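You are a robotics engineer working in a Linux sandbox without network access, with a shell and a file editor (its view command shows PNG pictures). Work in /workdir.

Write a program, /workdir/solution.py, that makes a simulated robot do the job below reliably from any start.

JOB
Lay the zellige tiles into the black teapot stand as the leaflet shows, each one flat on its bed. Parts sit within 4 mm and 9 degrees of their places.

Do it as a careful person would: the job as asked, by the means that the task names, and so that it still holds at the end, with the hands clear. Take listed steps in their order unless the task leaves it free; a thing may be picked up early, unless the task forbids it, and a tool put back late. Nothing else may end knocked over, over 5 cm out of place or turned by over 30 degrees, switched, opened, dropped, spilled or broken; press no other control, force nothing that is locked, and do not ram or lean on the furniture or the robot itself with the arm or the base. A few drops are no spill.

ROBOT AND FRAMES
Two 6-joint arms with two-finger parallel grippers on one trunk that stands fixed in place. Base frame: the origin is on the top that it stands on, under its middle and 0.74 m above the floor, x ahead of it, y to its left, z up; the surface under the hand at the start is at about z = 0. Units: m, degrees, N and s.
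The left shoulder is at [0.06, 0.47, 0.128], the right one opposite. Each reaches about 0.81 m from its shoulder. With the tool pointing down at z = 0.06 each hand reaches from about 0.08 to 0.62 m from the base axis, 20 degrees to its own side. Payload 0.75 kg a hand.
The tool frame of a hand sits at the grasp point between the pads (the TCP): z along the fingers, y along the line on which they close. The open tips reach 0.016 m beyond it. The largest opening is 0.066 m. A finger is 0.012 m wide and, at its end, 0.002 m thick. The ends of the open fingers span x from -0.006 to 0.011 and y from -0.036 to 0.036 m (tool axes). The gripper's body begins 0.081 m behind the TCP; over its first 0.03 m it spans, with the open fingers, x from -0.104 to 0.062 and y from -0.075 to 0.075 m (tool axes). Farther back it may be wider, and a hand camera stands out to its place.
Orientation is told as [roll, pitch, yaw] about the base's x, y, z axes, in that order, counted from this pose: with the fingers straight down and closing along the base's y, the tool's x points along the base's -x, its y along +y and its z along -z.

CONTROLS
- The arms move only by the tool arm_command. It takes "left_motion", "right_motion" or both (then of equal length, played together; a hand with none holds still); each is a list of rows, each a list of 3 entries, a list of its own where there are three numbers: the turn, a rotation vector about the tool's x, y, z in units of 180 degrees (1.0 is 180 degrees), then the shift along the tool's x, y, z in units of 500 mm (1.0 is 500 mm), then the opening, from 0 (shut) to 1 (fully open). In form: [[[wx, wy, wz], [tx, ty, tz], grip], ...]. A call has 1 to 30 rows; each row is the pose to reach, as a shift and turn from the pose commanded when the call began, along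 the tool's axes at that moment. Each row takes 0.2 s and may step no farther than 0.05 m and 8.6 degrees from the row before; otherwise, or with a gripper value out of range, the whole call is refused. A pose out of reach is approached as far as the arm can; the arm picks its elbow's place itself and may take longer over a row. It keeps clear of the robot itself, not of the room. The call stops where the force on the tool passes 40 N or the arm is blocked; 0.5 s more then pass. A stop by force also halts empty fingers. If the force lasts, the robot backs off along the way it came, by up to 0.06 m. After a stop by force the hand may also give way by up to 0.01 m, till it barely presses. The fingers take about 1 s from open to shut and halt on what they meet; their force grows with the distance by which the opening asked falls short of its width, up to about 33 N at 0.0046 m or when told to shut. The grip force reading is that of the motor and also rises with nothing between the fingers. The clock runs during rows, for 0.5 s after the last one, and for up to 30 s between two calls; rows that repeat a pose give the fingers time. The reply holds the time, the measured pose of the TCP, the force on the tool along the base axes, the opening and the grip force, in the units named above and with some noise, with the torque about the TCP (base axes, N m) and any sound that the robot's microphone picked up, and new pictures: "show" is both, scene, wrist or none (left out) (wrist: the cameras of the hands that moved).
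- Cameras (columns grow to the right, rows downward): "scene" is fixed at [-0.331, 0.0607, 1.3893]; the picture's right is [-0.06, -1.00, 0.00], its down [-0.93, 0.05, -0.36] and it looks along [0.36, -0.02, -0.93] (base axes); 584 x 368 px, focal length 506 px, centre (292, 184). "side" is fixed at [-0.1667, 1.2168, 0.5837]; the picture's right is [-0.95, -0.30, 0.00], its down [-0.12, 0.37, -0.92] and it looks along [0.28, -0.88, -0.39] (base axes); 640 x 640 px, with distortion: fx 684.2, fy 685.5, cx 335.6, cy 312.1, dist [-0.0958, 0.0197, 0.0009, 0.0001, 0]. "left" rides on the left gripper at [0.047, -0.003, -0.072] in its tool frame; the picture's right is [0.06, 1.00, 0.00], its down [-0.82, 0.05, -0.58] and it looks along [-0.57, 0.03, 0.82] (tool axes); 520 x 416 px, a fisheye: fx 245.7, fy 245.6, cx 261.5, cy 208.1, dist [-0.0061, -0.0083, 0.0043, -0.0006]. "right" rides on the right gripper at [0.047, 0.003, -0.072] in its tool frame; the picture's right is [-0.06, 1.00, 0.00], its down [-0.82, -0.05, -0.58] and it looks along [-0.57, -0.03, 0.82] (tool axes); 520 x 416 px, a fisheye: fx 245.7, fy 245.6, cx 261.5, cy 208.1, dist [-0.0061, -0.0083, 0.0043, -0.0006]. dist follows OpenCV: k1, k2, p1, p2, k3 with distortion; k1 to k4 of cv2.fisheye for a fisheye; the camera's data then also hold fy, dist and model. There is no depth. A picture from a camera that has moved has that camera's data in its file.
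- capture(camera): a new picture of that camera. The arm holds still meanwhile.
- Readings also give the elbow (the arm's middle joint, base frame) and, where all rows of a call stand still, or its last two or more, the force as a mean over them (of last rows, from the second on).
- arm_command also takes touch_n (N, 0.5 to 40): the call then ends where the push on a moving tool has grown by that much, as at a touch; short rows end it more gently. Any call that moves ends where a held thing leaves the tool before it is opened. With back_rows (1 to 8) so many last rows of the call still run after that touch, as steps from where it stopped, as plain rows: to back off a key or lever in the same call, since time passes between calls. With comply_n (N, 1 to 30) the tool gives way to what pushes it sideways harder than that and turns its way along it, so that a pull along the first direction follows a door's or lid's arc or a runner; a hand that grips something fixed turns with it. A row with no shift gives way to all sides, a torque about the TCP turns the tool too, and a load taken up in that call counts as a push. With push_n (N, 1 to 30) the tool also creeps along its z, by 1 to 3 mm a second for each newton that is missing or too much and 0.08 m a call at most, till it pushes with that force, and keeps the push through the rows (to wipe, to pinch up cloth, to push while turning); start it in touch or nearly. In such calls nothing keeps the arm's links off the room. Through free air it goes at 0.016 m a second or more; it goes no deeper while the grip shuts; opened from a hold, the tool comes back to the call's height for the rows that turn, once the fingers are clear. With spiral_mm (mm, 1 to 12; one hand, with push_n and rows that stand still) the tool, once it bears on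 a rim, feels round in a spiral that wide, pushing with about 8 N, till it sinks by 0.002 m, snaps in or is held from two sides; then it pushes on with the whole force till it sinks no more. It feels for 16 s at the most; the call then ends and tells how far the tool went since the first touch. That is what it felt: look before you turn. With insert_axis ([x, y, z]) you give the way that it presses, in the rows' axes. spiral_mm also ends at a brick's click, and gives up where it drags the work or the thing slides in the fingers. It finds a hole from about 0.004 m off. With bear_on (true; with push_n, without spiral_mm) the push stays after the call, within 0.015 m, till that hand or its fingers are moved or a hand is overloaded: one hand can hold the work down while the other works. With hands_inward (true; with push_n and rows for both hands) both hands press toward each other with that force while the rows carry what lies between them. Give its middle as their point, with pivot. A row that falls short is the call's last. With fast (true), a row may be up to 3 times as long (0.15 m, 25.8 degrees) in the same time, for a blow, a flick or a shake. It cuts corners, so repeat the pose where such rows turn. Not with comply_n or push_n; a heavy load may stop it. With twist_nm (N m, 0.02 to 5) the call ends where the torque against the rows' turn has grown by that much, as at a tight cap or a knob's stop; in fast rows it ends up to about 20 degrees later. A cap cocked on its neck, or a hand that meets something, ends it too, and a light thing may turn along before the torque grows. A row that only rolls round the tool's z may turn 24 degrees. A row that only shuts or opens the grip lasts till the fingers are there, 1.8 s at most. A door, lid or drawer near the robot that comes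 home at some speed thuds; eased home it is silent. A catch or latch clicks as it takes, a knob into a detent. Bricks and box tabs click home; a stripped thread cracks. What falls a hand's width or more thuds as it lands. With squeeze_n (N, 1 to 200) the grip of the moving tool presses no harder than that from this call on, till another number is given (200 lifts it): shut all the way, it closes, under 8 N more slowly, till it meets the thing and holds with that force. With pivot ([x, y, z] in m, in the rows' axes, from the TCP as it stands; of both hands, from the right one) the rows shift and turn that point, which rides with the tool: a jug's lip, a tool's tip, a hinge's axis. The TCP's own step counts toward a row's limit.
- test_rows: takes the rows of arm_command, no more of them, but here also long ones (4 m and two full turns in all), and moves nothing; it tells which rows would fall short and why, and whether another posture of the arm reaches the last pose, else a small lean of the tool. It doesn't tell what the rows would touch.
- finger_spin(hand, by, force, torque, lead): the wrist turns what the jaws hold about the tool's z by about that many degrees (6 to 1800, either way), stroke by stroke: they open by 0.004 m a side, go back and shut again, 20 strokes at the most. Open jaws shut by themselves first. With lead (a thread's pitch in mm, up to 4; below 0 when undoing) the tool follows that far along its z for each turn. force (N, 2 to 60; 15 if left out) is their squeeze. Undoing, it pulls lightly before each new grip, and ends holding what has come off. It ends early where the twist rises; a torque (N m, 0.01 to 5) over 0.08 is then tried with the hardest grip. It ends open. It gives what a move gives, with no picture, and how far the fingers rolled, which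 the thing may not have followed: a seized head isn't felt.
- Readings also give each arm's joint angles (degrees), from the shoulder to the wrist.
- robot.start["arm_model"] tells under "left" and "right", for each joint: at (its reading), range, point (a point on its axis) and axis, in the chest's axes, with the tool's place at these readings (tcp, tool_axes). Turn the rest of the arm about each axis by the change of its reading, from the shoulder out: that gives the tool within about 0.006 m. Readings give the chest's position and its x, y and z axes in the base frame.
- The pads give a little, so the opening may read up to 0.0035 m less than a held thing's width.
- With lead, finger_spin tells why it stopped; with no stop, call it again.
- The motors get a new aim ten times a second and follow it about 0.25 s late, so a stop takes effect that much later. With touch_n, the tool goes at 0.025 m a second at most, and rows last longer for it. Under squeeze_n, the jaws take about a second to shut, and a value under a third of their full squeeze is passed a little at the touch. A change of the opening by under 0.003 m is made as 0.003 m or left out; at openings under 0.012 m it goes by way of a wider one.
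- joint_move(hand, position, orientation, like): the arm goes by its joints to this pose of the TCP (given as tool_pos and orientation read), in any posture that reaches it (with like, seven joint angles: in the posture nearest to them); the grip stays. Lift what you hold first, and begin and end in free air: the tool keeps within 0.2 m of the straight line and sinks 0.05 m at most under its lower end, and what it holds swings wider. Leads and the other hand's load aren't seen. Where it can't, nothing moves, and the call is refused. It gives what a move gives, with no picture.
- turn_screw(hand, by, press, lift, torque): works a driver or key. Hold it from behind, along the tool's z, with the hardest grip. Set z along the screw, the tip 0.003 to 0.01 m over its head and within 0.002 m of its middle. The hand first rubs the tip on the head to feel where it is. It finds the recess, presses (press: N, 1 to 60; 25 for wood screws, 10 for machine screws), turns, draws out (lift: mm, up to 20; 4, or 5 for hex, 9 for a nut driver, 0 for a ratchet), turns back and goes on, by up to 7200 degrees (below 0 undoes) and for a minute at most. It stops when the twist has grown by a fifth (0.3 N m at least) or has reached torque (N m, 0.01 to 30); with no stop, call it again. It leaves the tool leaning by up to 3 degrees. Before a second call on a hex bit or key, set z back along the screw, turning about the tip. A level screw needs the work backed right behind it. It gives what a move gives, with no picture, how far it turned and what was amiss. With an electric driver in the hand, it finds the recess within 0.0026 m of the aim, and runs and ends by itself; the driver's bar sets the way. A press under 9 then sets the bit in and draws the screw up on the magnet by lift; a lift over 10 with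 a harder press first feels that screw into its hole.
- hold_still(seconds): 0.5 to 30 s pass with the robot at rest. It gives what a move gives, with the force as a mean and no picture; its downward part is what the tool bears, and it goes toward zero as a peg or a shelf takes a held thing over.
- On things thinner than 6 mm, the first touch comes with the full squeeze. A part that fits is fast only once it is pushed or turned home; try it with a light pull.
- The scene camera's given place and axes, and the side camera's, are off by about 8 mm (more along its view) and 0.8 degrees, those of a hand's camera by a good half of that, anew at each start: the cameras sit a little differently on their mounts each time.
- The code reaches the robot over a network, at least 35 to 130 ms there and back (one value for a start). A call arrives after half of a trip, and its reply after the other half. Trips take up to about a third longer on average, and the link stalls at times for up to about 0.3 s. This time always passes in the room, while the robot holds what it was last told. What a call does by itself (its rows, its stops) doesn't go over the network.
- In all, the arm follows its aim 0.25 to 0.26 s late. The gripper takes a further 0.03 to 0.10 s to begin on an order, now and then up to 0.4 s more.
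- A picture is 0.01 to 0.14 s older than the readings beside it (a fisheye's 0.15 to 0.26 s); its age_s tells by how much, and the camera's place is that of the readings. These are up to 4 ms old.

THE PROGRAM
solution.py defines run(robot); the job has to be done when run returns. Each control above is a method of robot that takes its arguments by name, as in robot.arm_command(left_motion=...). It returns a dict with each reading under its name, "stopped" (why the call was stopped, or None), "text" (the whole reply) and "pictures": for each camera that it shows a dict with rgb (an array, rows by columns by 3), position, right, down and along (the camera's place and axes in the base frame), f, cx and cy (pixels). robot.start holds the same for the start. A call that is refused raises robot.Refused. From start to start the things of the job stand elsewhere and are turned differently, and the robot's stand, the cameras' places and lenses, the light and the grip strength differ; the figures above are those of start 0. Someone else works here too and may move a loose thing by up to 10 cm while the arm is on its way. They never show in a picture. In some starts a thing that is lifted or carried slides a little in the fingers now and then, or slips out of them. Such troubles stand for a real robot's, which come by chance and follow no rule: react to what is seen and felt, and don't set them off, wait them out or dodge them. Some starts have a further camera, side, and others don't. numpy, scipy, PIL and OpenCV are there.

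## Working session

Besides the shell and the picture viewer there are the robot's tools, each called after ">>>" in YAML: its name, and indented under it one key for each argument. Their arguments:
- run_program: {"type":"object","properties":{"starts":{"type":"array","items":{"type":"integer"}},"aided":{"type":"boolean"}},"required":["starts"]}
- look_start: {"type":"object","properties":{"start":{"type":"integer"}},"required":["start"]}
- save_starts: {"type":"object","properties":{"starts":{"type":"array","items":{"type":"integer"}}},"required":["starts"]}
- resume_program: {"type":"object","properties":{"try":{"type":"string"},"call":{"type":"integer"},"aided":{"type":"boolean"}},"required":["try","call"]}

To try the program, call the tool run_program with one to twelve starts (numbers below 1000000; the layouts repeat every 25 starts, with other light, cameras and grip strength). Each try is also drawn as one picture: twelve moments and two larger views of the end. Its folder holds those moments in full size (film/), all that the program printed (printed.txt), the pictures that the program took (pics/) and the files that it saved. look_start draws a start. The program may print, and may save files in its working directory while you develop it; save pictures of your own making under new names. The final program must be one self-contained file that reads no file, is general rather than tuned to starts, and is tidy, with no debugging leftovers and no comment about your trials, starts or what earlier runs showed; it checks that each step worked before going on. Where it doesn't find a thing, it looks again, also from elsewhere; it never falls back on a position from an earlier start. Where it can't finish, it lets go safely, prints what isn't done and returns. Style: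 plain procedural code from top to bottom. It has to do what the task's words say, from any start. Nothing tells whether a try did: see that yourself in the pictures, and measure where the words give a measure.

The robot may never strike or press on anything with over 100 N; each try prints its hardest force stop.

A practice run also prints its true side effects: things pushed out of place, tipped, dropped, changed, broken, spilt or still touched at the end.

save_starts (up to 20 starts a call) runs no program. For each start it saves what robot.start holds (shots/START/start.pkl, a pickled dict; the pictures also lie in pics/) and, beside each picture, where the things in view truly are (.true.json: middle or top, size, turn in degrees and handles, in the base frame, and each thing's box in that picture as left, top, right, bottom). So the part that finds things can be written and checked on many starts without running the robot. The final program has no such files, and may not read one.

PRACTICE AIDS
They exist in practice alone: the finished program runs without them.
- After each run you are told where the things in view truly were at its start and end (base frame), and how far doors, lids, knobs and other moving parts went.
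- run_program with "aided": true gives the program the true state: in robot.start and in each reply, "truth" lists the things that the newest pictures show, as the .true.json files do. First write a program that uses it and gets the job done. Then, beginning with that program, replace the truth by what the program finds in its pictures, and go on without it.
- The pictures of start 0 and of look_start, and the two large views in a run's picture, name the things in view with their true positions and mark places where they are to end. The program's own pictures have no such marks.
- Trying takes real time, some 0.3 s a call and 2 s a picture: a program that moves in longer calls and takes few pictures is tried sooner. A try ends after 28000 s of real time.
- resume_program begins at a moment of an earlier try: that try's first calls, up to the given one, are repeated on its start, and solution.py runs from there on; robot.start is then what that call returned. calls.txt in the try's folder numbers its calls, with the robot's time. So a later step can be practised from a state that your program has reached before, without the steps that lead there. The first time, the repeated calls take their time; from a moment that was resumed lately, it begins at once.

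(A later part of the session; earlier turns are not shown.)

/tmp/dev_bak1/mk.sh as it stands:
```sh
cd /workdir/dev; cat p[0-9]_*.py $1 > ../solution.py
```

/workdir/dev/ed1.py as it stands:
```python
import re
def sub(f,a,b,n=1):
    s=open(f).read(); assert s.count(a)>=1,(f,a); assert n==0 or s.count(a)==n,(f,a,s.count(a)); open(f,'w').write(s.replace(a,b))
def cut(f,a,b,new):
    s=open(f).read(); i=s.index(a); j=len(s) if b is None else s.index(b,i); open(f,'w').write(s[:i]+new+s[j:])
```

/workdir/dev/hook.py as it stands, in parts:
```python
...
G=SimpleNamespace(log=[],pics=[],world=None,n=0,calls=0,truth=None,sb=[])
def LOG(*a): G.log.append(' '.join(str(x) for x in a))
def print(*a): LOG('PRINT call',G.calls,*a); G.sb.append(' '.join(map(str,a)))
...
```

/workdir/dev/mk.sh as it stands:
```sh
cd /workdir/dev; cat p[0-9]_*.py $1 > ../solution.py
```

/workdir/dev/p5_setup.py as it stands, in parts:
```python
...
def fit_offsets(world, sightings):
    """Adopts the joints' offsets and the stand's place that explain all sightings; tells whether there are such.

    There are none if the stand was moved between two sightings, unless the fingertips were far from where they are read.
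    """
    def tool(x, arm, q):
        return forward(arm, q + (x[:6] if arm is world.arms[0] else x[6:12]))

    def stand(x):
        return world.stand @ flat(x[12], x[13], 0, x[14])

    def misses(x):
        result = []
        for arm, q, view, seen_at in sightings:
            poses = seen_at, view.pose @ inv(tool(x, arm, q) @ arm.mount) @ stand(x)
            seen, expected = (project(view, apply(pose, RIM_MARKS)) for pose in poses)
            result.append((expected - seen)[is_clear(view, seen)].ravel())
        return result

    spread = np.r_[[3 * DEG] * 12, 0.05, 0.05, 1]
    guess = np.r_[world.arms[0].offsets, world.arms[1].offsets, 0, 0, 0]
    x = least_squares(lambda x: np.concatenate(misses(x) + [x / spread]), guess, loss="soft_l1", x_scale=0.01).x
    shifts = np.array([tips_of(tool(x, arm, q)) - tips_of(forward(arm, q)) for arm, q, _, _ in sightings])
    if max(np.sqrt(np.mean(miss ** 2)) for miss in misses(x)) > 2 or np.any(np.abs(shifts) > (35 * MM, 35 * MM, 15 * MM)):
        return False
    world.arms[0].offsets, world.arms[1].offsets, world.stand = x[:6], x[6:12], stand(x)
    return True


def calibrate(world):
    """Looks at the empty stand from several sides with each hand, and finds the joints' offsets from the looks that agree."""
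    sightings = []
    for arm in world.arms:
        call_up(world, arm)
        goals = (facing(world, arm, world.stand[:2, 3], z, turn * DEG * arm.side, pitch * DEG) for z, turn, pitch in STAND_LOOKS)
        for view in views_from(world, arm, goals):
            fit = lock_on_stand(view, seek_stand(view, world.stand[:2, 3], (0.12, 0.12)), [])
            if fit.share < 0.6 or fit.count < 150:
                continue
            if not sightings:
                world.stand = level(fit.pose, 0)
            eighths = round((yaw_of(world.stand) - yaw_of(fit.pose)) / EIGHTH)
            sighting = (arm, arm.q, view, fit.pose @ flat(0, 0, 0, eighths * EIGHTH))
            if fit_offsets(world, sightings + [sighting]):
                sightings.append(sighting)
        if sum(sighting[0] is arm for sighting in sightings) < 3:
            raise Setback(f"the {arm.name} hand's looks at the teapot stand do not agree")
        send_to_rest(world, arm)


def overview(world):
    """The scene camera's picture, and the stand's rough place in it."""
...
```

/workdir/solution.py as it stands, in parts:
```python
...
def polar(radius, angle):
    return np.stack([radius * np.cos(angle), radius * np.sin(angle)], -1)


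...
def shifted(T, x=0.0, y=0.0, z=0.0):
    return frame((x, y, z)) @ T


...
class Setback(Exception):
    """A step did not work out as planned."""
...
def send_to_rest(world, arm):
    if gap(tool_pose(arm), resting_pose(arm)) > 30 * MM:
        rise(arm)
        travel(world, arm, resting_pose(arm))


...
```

```bash
cd /workdir; awk '/call 59[0-9]/{f=1} f{print} /call 62[2-9]/{exit}' runs/036_start38/log.txt | cut -c1-220 | head -70
```

```text
  pic 119 call 591 t=883 left tips [355.5  51.4  37.1] open 18.4
   held d [-0.  -0.  -0.1 -0.  -0.  -0.2] 0.68 n7 tile [355.5  51.8  43.9]
   stand d [-0.2  0.1  0.3 -0.  -0.  -0. ] 0.67 278
    settle z 37.3 True 0 [-0.4 -0.2  0.1 -0.   0.5 -0.5] F [-4.5, 6.8, 0.0]
    settle z 34.3 True 1 [-0.   1.2 -0.3  0.2  0.3 -0.4] F [-4.7, 6.3, -0.1]
  pic 120 call 596 t=890 left tips [354.9  50.7  56.4] open 65.5
   stand d [ 0.1  0.1  0.2  0.1 -0.3  0.1] 0.76 558
 SEATED 1 True white 45 [-0.7 -0.4 -0.   0.  -0.1 -1.7] 0.88 65 d(-1.2,-1.2,-2d,z25,t0)
PLAN white right cost 10.3 [  72.3 -341.7   15.9] yaw 152 w 20 pitch 10 lean 0 direct True room -1
  NOTE call 599 right hand would fall short row 26 (row 26: the arm would meet the robot's body; short by 0.014 m and 4.0 degrees; no clear posture reaches the last pose from here)
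  NOTE call 600 right hand would fall short row 30 (row 30: the arm would meet the robot's body; short by 0.016 m and 1.0 degrees; no clear posture reaches the last pose from here)
  NOTE call 601 right hand would fall short row 30 (row 30: the arm would meet the robot's body; short by 0.016 m and 1.0 degrees; no clear posture reaches the last pose from here)
  NOTE call 602 right hand would fall short row 29 (row 29: the arm would meet the robot's body; short by 0.017 m and 6.0 degrees; no clear posture reaches the last pose from here)
  NOTE call 603 right hand would fall short row 24, 25 (row 24: the arm would meet the robot's body; short by 0.006 m and 2.0 degrees; no clear posture reaches the last pose from here)
PRINT call 603 Setback: the right arm has no clear way.
PLAN white right cost 14.8 [  72.3 -341.7   15.9] yaw 152 w 20 pitch 32 lean 0 direct False room 7
  NOTE call 604 right hand would fall short row 28 (row 28: the arm would meet the robot's body; short by 0.007 m and 3.0 degrees; no clear posture reaches the last pose from here)
  NOTE call 605 right hand would fall short row 28 (row 28: the arm would meet the robot's body; short by 0.009 m and 5.0 degrees; no clear posture reaches the last pose from here)
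  NOTE call 606 right hand would fall short row 30 (row 30: the arm would meet the robot's body; short by 0.008 m and 4.0 degrees; no clear posture reaches the last pose from here)
PRINT call 606 Setback: the right arm has no clear way.
PLAN white right cost 15.1 [  72.3 -341.7   15.9] yaw 152 w 20 pitch 0 lean 0 direct True room -5
  NOTE call 607 right hand would fall short row 24 (row 24: the arm would meet the robot's body; short by 0.019 m and 5.0 degrees; no clear posture reaches the last pose from here)
  NOTE call 608 right hand would fall short row 30 (row 30: the arm would meet the robot's body; short by 0.019 m and 0.0 degrees; no clear posture reaches the last pose from here)
  NOTE call 609 right hand would fall short row 30 (row 30: the arm would meet the robot's body; short by 0.02 m and 0.0 degrees; no clear posture reaches the last pose from here)
  NOTE call 610 right hand would fall short row 26, 27 (row 26: the arm would meet the robot's body; short by 0.005 m and 2.0 degrees; no clear posture reaches the last pose from here)
  NOTE call 611 right hand would fall short row 22, 23 (row 22: the arm would meet the robot's body; short by 0.008 m and 3.0 degrees; no clear posture reaches the last pose from here)
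PRINT call 611 Setback: the right arm has no clear way.
PLAN white right cost 16.0 [  72.3 -341.7   15.9] yaw 152 w 51 pitch 32 lean 0 direct False room 10
  pic 121 call 614 t=902 right tips [  72.7 -346.9   48.9] open 65.5
    settle z 24.6 True 1 [ 1.2 -1.8 -1.2 -0.6 -0.  -0.1] F [2.0, 0.2, 3.4]
  pic 122 call 617 t=905 right tips [  69.7 -343.    25.7] open 65.5
    settle z 20.4 True 1 [ 0.6  1.8 -0.2  0.6 -0.1 -0.3] F [0.5, -1.3, 1.9]
    settle z 7.4 True 1 [-0.7 -0.1 -0.1  0.2  0.2 -0.3] F [0.4, 1.2, 3.5]
 take True [ 0.3 -0.  -0.1 -0.  -0.2  0. ] 49.8
 put_down opening 49.8
 stopover (array([ 317.4, -180. ,    8.4]), 32, 0)
    settle z 18.4 True 1 [ 0.5  1.9  2.7  0.2 -0.2  0.3] F [-1.4, -1.1, 1.5]
    settle z 8.9 True 2 [-0.1 -0.2  0.9  0.3 -0.2  0.2] F [-5.9, -4.7, 1.8]
PLAN white right cost 0.1 [ 320.1 -179.7   16. ] yaw 90 w 20 pitch 0 lean 0 direct True room 210
  pic 123 call 633 t=931 right tips [ 320.6 -178.8   54.7] open 34.8
    settle z 23.0 True 1 [ 0.7  0.7 -0.3 -0.  -0.1 -0.2] F [-0.1, 0.8, 2.8]
  pic 124 call 636 t=934 right tips [ 319.5 -180.5   23. ] open 34.8
    settle z 18.8 True 0 [ 0.2  1.  -4.1 -0.  -0.1  0.1] F [-0.1, 0.7, 2.6]
    settle z 8.8 True 3 [ 0.9 -0.4 -0.6 -0.3 -0.3 -0.1] F [0.4, 0.0, -4.9]
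 take True [ 1.  -0.   1.1 -0.   0.4 -0. ] 18.4
  pic 125 call 644 t=946 right tips [386.1 -29.3  58.4] open 18.4
   held d [-1.3 -0.2 -0.1 -0.  -0.   0.4] 0.92 n7 tile [386.1 -28.9  63.3]
   stand d [-0.1 -0.   0.   0.6  0.6 -0.3] 0.58 245
    settle z 49.1 True 1 [-0.4 -0.9  1.5  0.5  0.6  0.2] F [3.4, 5.3, 1.5]
    settle z 39.8 True 2 [ 0.6  1.8 -0.6  1.   0.4  0.1] F [-5.0, -7.6, -1.1]
  pic 126 call 648 t=952 right tips [385.9 -34.1  40.3] open 18.4
   held d [-0.1  0.2  0.   0.1  0.1 -0.2] 0.93 n7 tile [385.6 -33.8  45.2]
   stand d [-0.1  0.1  0.2  0.2  0.  -0. ] 0.69 248
    settle z 39.5 True 1 [-0.8 -0.9 -1.1 -0.  -0.3 -0.2] F [1.0, 0.8, -0.1]
  pic 127 call 650 t=954 right tips [380.  -27.8  40.6] open 18.4
   held d [ 0.  -0.1 -0.1 -0.  -0.   0.2] 0.88 n7 tile [380.  -27.5  45.6]
   stand d [-0.  -0.3  0.1  0.   0.1 -0.1] 0.6 257
    settle z 38.8 True 2 [ 0.3 -0.4 -0.2  0.2 -0.4 -0. ] F [1.1, 2.1, -0.5]
    settle z 34.1 True 3 [ 0.7  0.7  1.4  0.5 -0.4 -0. ] F [-6.2, -8.4, 0.1]
  pic 128 call 659 t=967 right tips [377.9 -31.6  57.1] open 65.5
   stand d [ 0.4 -0.  -0.1 -0.2 -0.3  0.1] 0.62 446
 SEATED 1 True white 315 [ 0.3 -0.7 -0.4  0.1 -0.3 -0.2] 0.88 64 d(1.0,-1.2,0d,z25,t0)
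  pic 129 call 662 t=971 right tips [326.9  -0.2 132.4] open 65.5
   look_at_stand [327.4  -0.1   0.    0.    0.   16.8] 0.73 789
  pic 130 call 665 t=975 right tips [328.2   0.7 129.6] open 65.5
   look_at_stand [327.4  -0.1   0.    0.    0.   16.8] 0.79 841
  pic 131 call 668 t=983 right tips [328.2   0.7 134.3] open 65.5
   look_at_stand [327.4  -0.1   0.    0.    0.   16.8] 0.7 767
 SEATED 3 True star 0 [-0.   0.1  0.1 -1.3  0.   0.3] 0.92 282 s(1.0,-0.3,-0d,z25,t0)
 SEATED 3 True blue 202 [-1.1 -0.9  1.1  0.5  0.5  0.7] 0.92 160 p(-1.1,-0.5,1d,z25,t0)
```

```bash
cd /workdir/dev; cat > e.py <<'E'
from ed1 import *
f='p5_setup.py'
sub(f,'''        if sum(sighting[0] is arm for sighting in sightings) < 3:
            raise Setback(f"the {arm.name} hand's looks at the teapot stand do not agree")
        send_to_rest(world, arm)
''','''        send_to_rest(world, arm)
        if sum(sighting[0] is arm for sighting in sightings) < 3:
            raise Setback(f"the {arm.name} hand's looks at the teapot stand do not agree")
''')
sub(f,'''    """Adopts the joints' offsets and the stand's place that explain all sightings; tells whether there are such.

    There are none if the stand was moved between two sightings, unless the fingertips were far from where they are read.
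    """
''','''    """Adopts the joints' offsets and the stand's place that explain all sightings; tells whether it did.

    Offsets that fit badly or put the fingertips far from their readings are refused, for then the stand has been moved.
    """
''')
E
python e.py; sh mk.sh; python lint.py 130; cp ../solution.py /tmp/final_v2.py
cat hook.py > hook4.py; cat >> hook4.py <<'E'

# ======== dev: faked stand move during calibration
G.k=None; G.seen=0; G.ov=0
_lo=lock_on_stand
def lock_on_stand(view,rough,laid):
    fit=_lo(view,rough,laid); G.seen+=1
    if G.seen<=G.k: fit.pose=shifted(fit.pose,*G.d)
    return fit
_ov=overview
def overview(w):
    v,s=_ov(w); G.ov+=1
    return v,(shifted(s,*G.d) if G.ov==1 else s)
_r4=run
def run(robot):
    rng=np.random.default_rng(int(abs(robot.start['left_tool_pos'][0]*1e4+robot.start['right_tool_pos'][1]*1e5)))
    G.k=int(rng.choice([1,2,4,6,7])); G.d=polar(rng.choice([.02,.05,.09]),rng.random()*6.28); LOG('INJECT',G.k,G.d*1000); builtins.print('INJECT',G.k,G.d*1000)
    _r4(robot)
MOST_STEPS=5
E
sh mk.sh hook4.py
```

```text
UNUSED run
1790 lines
```

>>> run_program:
  starts: [3,16,11,22]
  aided: true

```text
start 3: the program ran to its end; ended at 233 s after 147 calls; force stops 0; side effects: none; picture: runs/037_start3/film.png
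truly, at the start (base frame, m): teapot stand middle [0.33, 0.022, 0.013], turned -159.0 degrees; star tile middle [0.134, -0.244, 0.008], turned -1.0 degrees; petal tile middle [0.097, 0.136, 0.008], turned 89.0 degrees; diamond tile middle [0.395, 0.253, 0.008], turned 109.0 degrees; diamond tile middle [0.369, 0.421, 0.008], turned -130.0 degrees; petal tile middle [0.457, 0.256, 0.008], turned -156.0 degrees; diamond tile middle [0.443, -0.306, 0.008], turned 67.0 degrees; diamond tile middle [0.152, -0.083, 0.008], turned -15.0 degrees; diamond tile middle [0.231, 0.22, 0.008], turned 94.0 degrees; petal tile middle [0.186, -0.165, 0.008], turned -176.0 degrees; diamond tile middle [0.374, 0.495, 0.008], turned -122.0 degrees; petal tile middle [0.265, 0.35, 0.008], turned 81.0 degrees; diamond tile middle [0.446, -0.149, 0.008], turned 19.0 degrees; diamond tile middle [0.403, -0.475, 0.008], turned 144.0 degrees; petal tile middle [0.52, -0.206, 0.008], turned 40.0 degrees; petal tile middle [0.219, -0.286, 0.008], turned 36.0 degrees
truly, at the end (base frame, m): teapot stand middle [0.33, 0.022, 0.013], turned -159.0 degrees; star tile middle [0.329, 0.021, 0.025], turned 22.0 degrees; petal tile middle [0.097, 0.136, 0.008], turned 89.0 degrees; diamond tile middle [0.395, 0.253, 0.008], turned 109.0 degrees; diamond tile middle [0.369, 0.421, 0.008], turned -130.0 degrees; petal tile middle [0.457, 0.256, 0.008], turned -156.0 degrees; diamond tile middle [0.443, -0.306, 0.008], turned 67.0 degrees; diamond tile middle [0.152, -0.083, 0.008], turned -15.0 degrees; diamond tile middle [0.231, 0.22, 0.008], turned 94.0 degrees; petal tile middle [0.186, -0.165, 0.008], turned -176.0 degrees; diamond tile middle [0.374, 0.495, 0.008], turned -122.0 degrees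; petal tile middle [0.265, 0.35, 0.008], turned 81.0 degrees; diamond tile middle [0.446, -0.149, 0.008], turned 19.0 degrees; diamond tile middle [0.403, -0.475, 0.008], turned 144.0 degrees; petal tile middle [0.52, -0.206, 0.008], turned 40.0 degrees; petal tile middle [0.219, -0.286, 0.008], turned 36.0 degrees
INJECT 2 [ 36.3 -34.4]
laid 1 cpu 21 setbacks 2

start 16: the program ran to its end; ended at 226 s after 137 calls; force stops 0; side effects: none; picture: runs/037_start16/film.png
truly, at the start (base frame, m): teapot stand middle [0.272, -0.129, 0.013], turned -84.0 degrees; star tile middle [0.464, -0.245, 0.008], turned -64.0 degrees; petal tile middle [0.129, 0.074, 0.008], turned 93.0 degrees; diamond tile middle [0.078, 0.115, 0.008], turned -108.0 degrees; diamond tile middle [0.362, 0.041, 0.008], turned -180.0 degrees; petal tile middle [0.145, 0.35, 0.008], turned 0.0 degrees; diamond tile middle [0.32, -0.525, 0.008], turned 84.0 degrees; diamond tile middle [0.055, -0.104, 0.008], turned 100.0 degrees; diamond tile middle [0.197, 0.063, 0.008], turned 170.0 degrees; petal tile middle [0.217, -0.597, 0.008], turned 131.0 degrees; diamond tile middle [0.316, 0.188, 0.008], turned -80.0 degrees; petal tile middle [0.313, 0.285, 0.008], turned 125.0 degrees; diamond tile middle [0.468, 0.005, 0.008], turned 158.0 degrees; diamond tile middle [0.426, -0.478, 0.008], turned 92.0 degrees; petal tile middle [0.273, -0.442, 0.008], turned -33.0 degrees; petal tile middle [0.469, -0.352, 0.008], turned -12.0 degrees
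truly, at the end (base frame, m): teapot stand middle [0.272, -0.129, 0.013], turned -84.0 degrees; star tile middle [0.272, -0.129, 0.025], turned -39.0 degrees; petal tile middle [0.129, 0.074, 0.008], turned 93.0 degrees; diamond tile middle [0.078, 0.115, 0.008], turned -108.0 degrees; diamond tile middle [0.362, 0.041, 0.008], turned -180.0 degrees; petal tile middle [0.145, 0.35, 0.008], turned 0.0 degrees; diamond tile middle [0.32, -0.525, 0.008], turned 84.0 degrees; diamond tile middle [0.055, -0.104, 0.008], turned 100.0 degrees; diamond tile middle [0.197, 0.063, 0.008], turned 170.0 degrees; petal tile middle [0.217, -0.597, 0.008], turned 131.0 degrees; diamond tile middle [0.316, 0.188, 0.008], turned -80.0 degrees; petal tile middle [0.313, 0.285, 0.008], turned 125.0 degrees; diamond tile middle [0.468, 0.005, 0.008], turned 158.0 degrees; diamond tile middle [0.426, -0.478, 0.008], turned 92.0 degrees; petal tile middle [0.273, -0.442, 0.008], turned -33.0 degrees; petal tile middle [0.469, -0.352, 0.008], turned -12.0 degrees
INJECT 1 [-12.1 -48.5]
laid 1 cpu 21 setbacks 2

start 11: the program ran to its end; ended at 254 s after 150 calls; force stops 0; side effects: none; picture: runs/037_start11/film.png
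truly, at the start (base frame, m): teapot stand middle [0.31, -0.029, 0.013], turned -95.0 degrees; star tile middle [0.444, -0.214, 0.008], turned -172.0 degrees; petal tile middle [0.299, 0.232, 0.008], turned -129.0 degrees; diamond tile middle [0.404, 0.328, 0.008], turned -32.0 degrees; diamond tile middle [0.142, -0.041, 0.008], turned -125.0 degrees; petal tile middle [0.267, 0.435, 0.008], turned -65.0 degrees; diamond tile middle [0.575, -0.323, 0.008], turned -147.0 degrees; diamond tile middle [0.043, -0.17, 0.008], turned 167.0 degrees; diamond tile middle [0.309, 0.371, 0.008], turned 23.0 degrees; petal tile middle [0.205, -0.189, 0.008], turned 174.0 degrees; diamond tile middle [0.454, 0.145, 0.008], turned -73.0 degrees; petal tile middle [0.454, 0.483, 0.008], turned -145.0 degrees; diamond tile middle [0.408, -0.398, 0.008], turned -10.0 degrees; diamond tile middle [0.123, -0.244, 0.008], turned 31.0 degrees; petal tile middle [0.32, -0.368, 0.008], turned -85.0 degrees; petal tile middle [0.287, -0.204, 0.008], turned -83.0 degrees
truly, at the end (base frame, m): teapot stand middle [0.31, -0.029, 0.013], turned -95.0 degrees; star tile middle [0.31, -0.028, 0.025], turned 175.0 degrees; petal tile middle [0.299, 0.232, 0.008], turned -129.0 degrees; diamond tile middle [0.404, 0.328, 0.008], turned -32.0 degrees; diamond tile middle [0.142, -0.041, 0.008], turned -125.0 degrees; petal tile middle [0.267, 0.435, 0.008], turned -65.0 degrees; diamond tile middle [0.575, -0.323, 0.008], turned -147.0 degrees; diamond tile middle [0.043, -0.17, 0.008], turned 167.0 degrees; diamond tile middle [0.309, 0.371, 0.008], turned 23.0 degrees; petal tile middle [0.205, -0.189, 0.008], turned 174.0 degrees; diamond tile middle [0.454, 0.145, 0.008], turned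 -73.0 degrees; petal tile middle [0.454, 0.483, 0.008], turned -145.0 degrees; diamond tile middle [0.408, -0.398, 0.008], turned -10.0 degrees; diamond tile middle [0.123, -0.244, 0.008], turned 31.0 degrees; petal tile middle [0.32, -0.368, 0.008], turned -85.0 degrees; petal tile middle [0.287, -0.204, 0.008], turned -83.0 degrees
INJECT 6 [-29.  -40.8]
laid 1 cpu 25 setbacks 2

start 22: the program ran to its end; ended at 260 s after 158 calls; force stops 0; side effects: none; picture: runs/037_start22/film.png
truly, at the start (base frame, m): teapot stand middle [0.285, 0.0, 0.013], turned -90.0 degrees; star tile middle [0.209, -0.222, 0.008], turned -149.0 degrees; petal tile middle [0.166, 0.327, 0.008], turned 31.0 degrees; diamond tile middle [0.458, -0.009, 0.008], turned -122.0 degrees; diamond tile middle [0.383, 0.233, 0.008], turned 29.0 degrees; petal tile middle [0.355, 0.15, 0.008], turned 44.0 degrees; diamond tile middle [0.113, -0.276, 0.008], turned 165.0 degrees; diamond tile middle [0.261, 0.173, 0.008], turned -11.0 degrees; diamond tile middle [0.182, 0.218, 0.008], turned 136.0 degrees; petal tile middle [0.294, -0.275, 0.008], turned -92.0 degrees; diamond tile middle [0.28, 0.499, 0.008], turned -43.0 degrees; petal tile middle [0.281, 0.352, 0.008], turned -139.0 degrees; diamond tile middle [0.34, -0.181, 0.008], turned 135.0 degrees; diamond tile middle [0.393, -0.328, 0.008], turned -149.0 degrees; petal tile middle [0.113, 0.11, 0.008], turned -163.0 degrees; petal tile middle [0.466, -0.274, 0.008], turned 45.0 degrees
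truly, at the end (base frame, m): teapot stand middle [0.285, 0.0, 0.013], turned -90.0 degrees; star tile middle [0.286, 0.001, 0.025], turned -135.0 degrees; petal tile middle [0.166, 0.327, 0.008], turned 31.0 degrees; diamond tile middle [0.458, -0.009, 0.008], turned -122.0 degrees; diamond tile middle [0.383, 0.233, 0.008], turned 29.0 degrees; petal tile middle [0.355, 0.15, 0.008], turned 44.0 degrees; diamond tile middle [0.113, -0.276, 0.008], turned 165.0 degrees; diamond tile middle [0.261, 0.173, 0.008], turned -11.0 degrees; diamond tile middle [0.182, 0.218, 0.008], turned 136.0 degrees; petal tile middle [0.294, -0.275, 0.008], turned -92.0 degrees; diamond tile middle [0.28, 0.499, 0.008], turned -43.0 degrees; petal tile middle [0.281, 0.352, 0.008], turned -139.0 degrees; diamond tile middle [0.34, -0.181, 0.008], turned 135.0 degrees; diamond tile middle [0.393, -0.328, 0.008], turned -149.0 degrees; petal tile middle [0.113, 0.11, 0.008], turned -163.0 degrees; petal tile middle [0.466, -0.274, 0.008], turned 45.0 degrees
INJECT 6 [-48.2 -13.2]
laid 1 cpu 25 setbacks 2
```

```bash
cd /workdir; grep -h "PRINT" runs/037_*/log.txt | cut -c1-140; cd dev; sh mk.sh; cmp ../solution.py /tmp/final_v2.py && echo clean; cat chk.py
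```

```text
PRINT call 49 Setback: the right hand's looks at the teapot stand do not agree.
PRINT call 150 Not done; tiles that are not laid: 4 blue, 4 green, 8 white
PRINT call 29 Setback: the left hand's looks at the teapot stand do not agree.
PRINT call 137 Not done; tiles that are not laid: 4 blue, 4 green, 8 white
PRINT call 50 Setback: the teapot stand was moved while the hands looked at it.
PRINT call 158 Not done; tiles that are not laid: 4 blue, 4 green, 8 white
PRINT call 29 Setback: the left hand's looks at the teapot stand do not agree.
PRINT call 147 Not done; tiles that are not laid: 4 blue, 4 green, 8 white
clean
import numpy as np,sys
# one line a start: number, stand x y yaw, then kind x y yaw for each tile (mm, degrees); all true end heights were 25 mm
for line in open(sys.argv[1]):
    p=line.split()
    if not p: continue
    sx,sy,syaw=map(float,p[1:4]); worst=(0,0); used=set()
    for i in range(4,len(p),4):
        k=p[i]; x,y,yaw=map(float,p[i+1:i+4])
        slots={'s':[(0,0)],'p':[(47.3,22.5+45*j) for j in range(8)],'d':[(58.5,45*j) for j in range(8)]}[k]
        e,sl=min((np.hypot(x-sx-r*np.cos(np.radians(a+syaw)),y-sy-r*np.sin(np.radians(a+syaw))),(r,a)) for r,a in slots)
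        per={'s':45,'p':360,'d':180}[k]; t=abs((yaw-syaw-sl[1]+per/2)%per-per/2)
        used.add(sl); worst=(max(worst[0],e),max(worst[1],t))
    print(p[0],len(used),'slots; worst %.1f mm %.1f deg'%worst)
```

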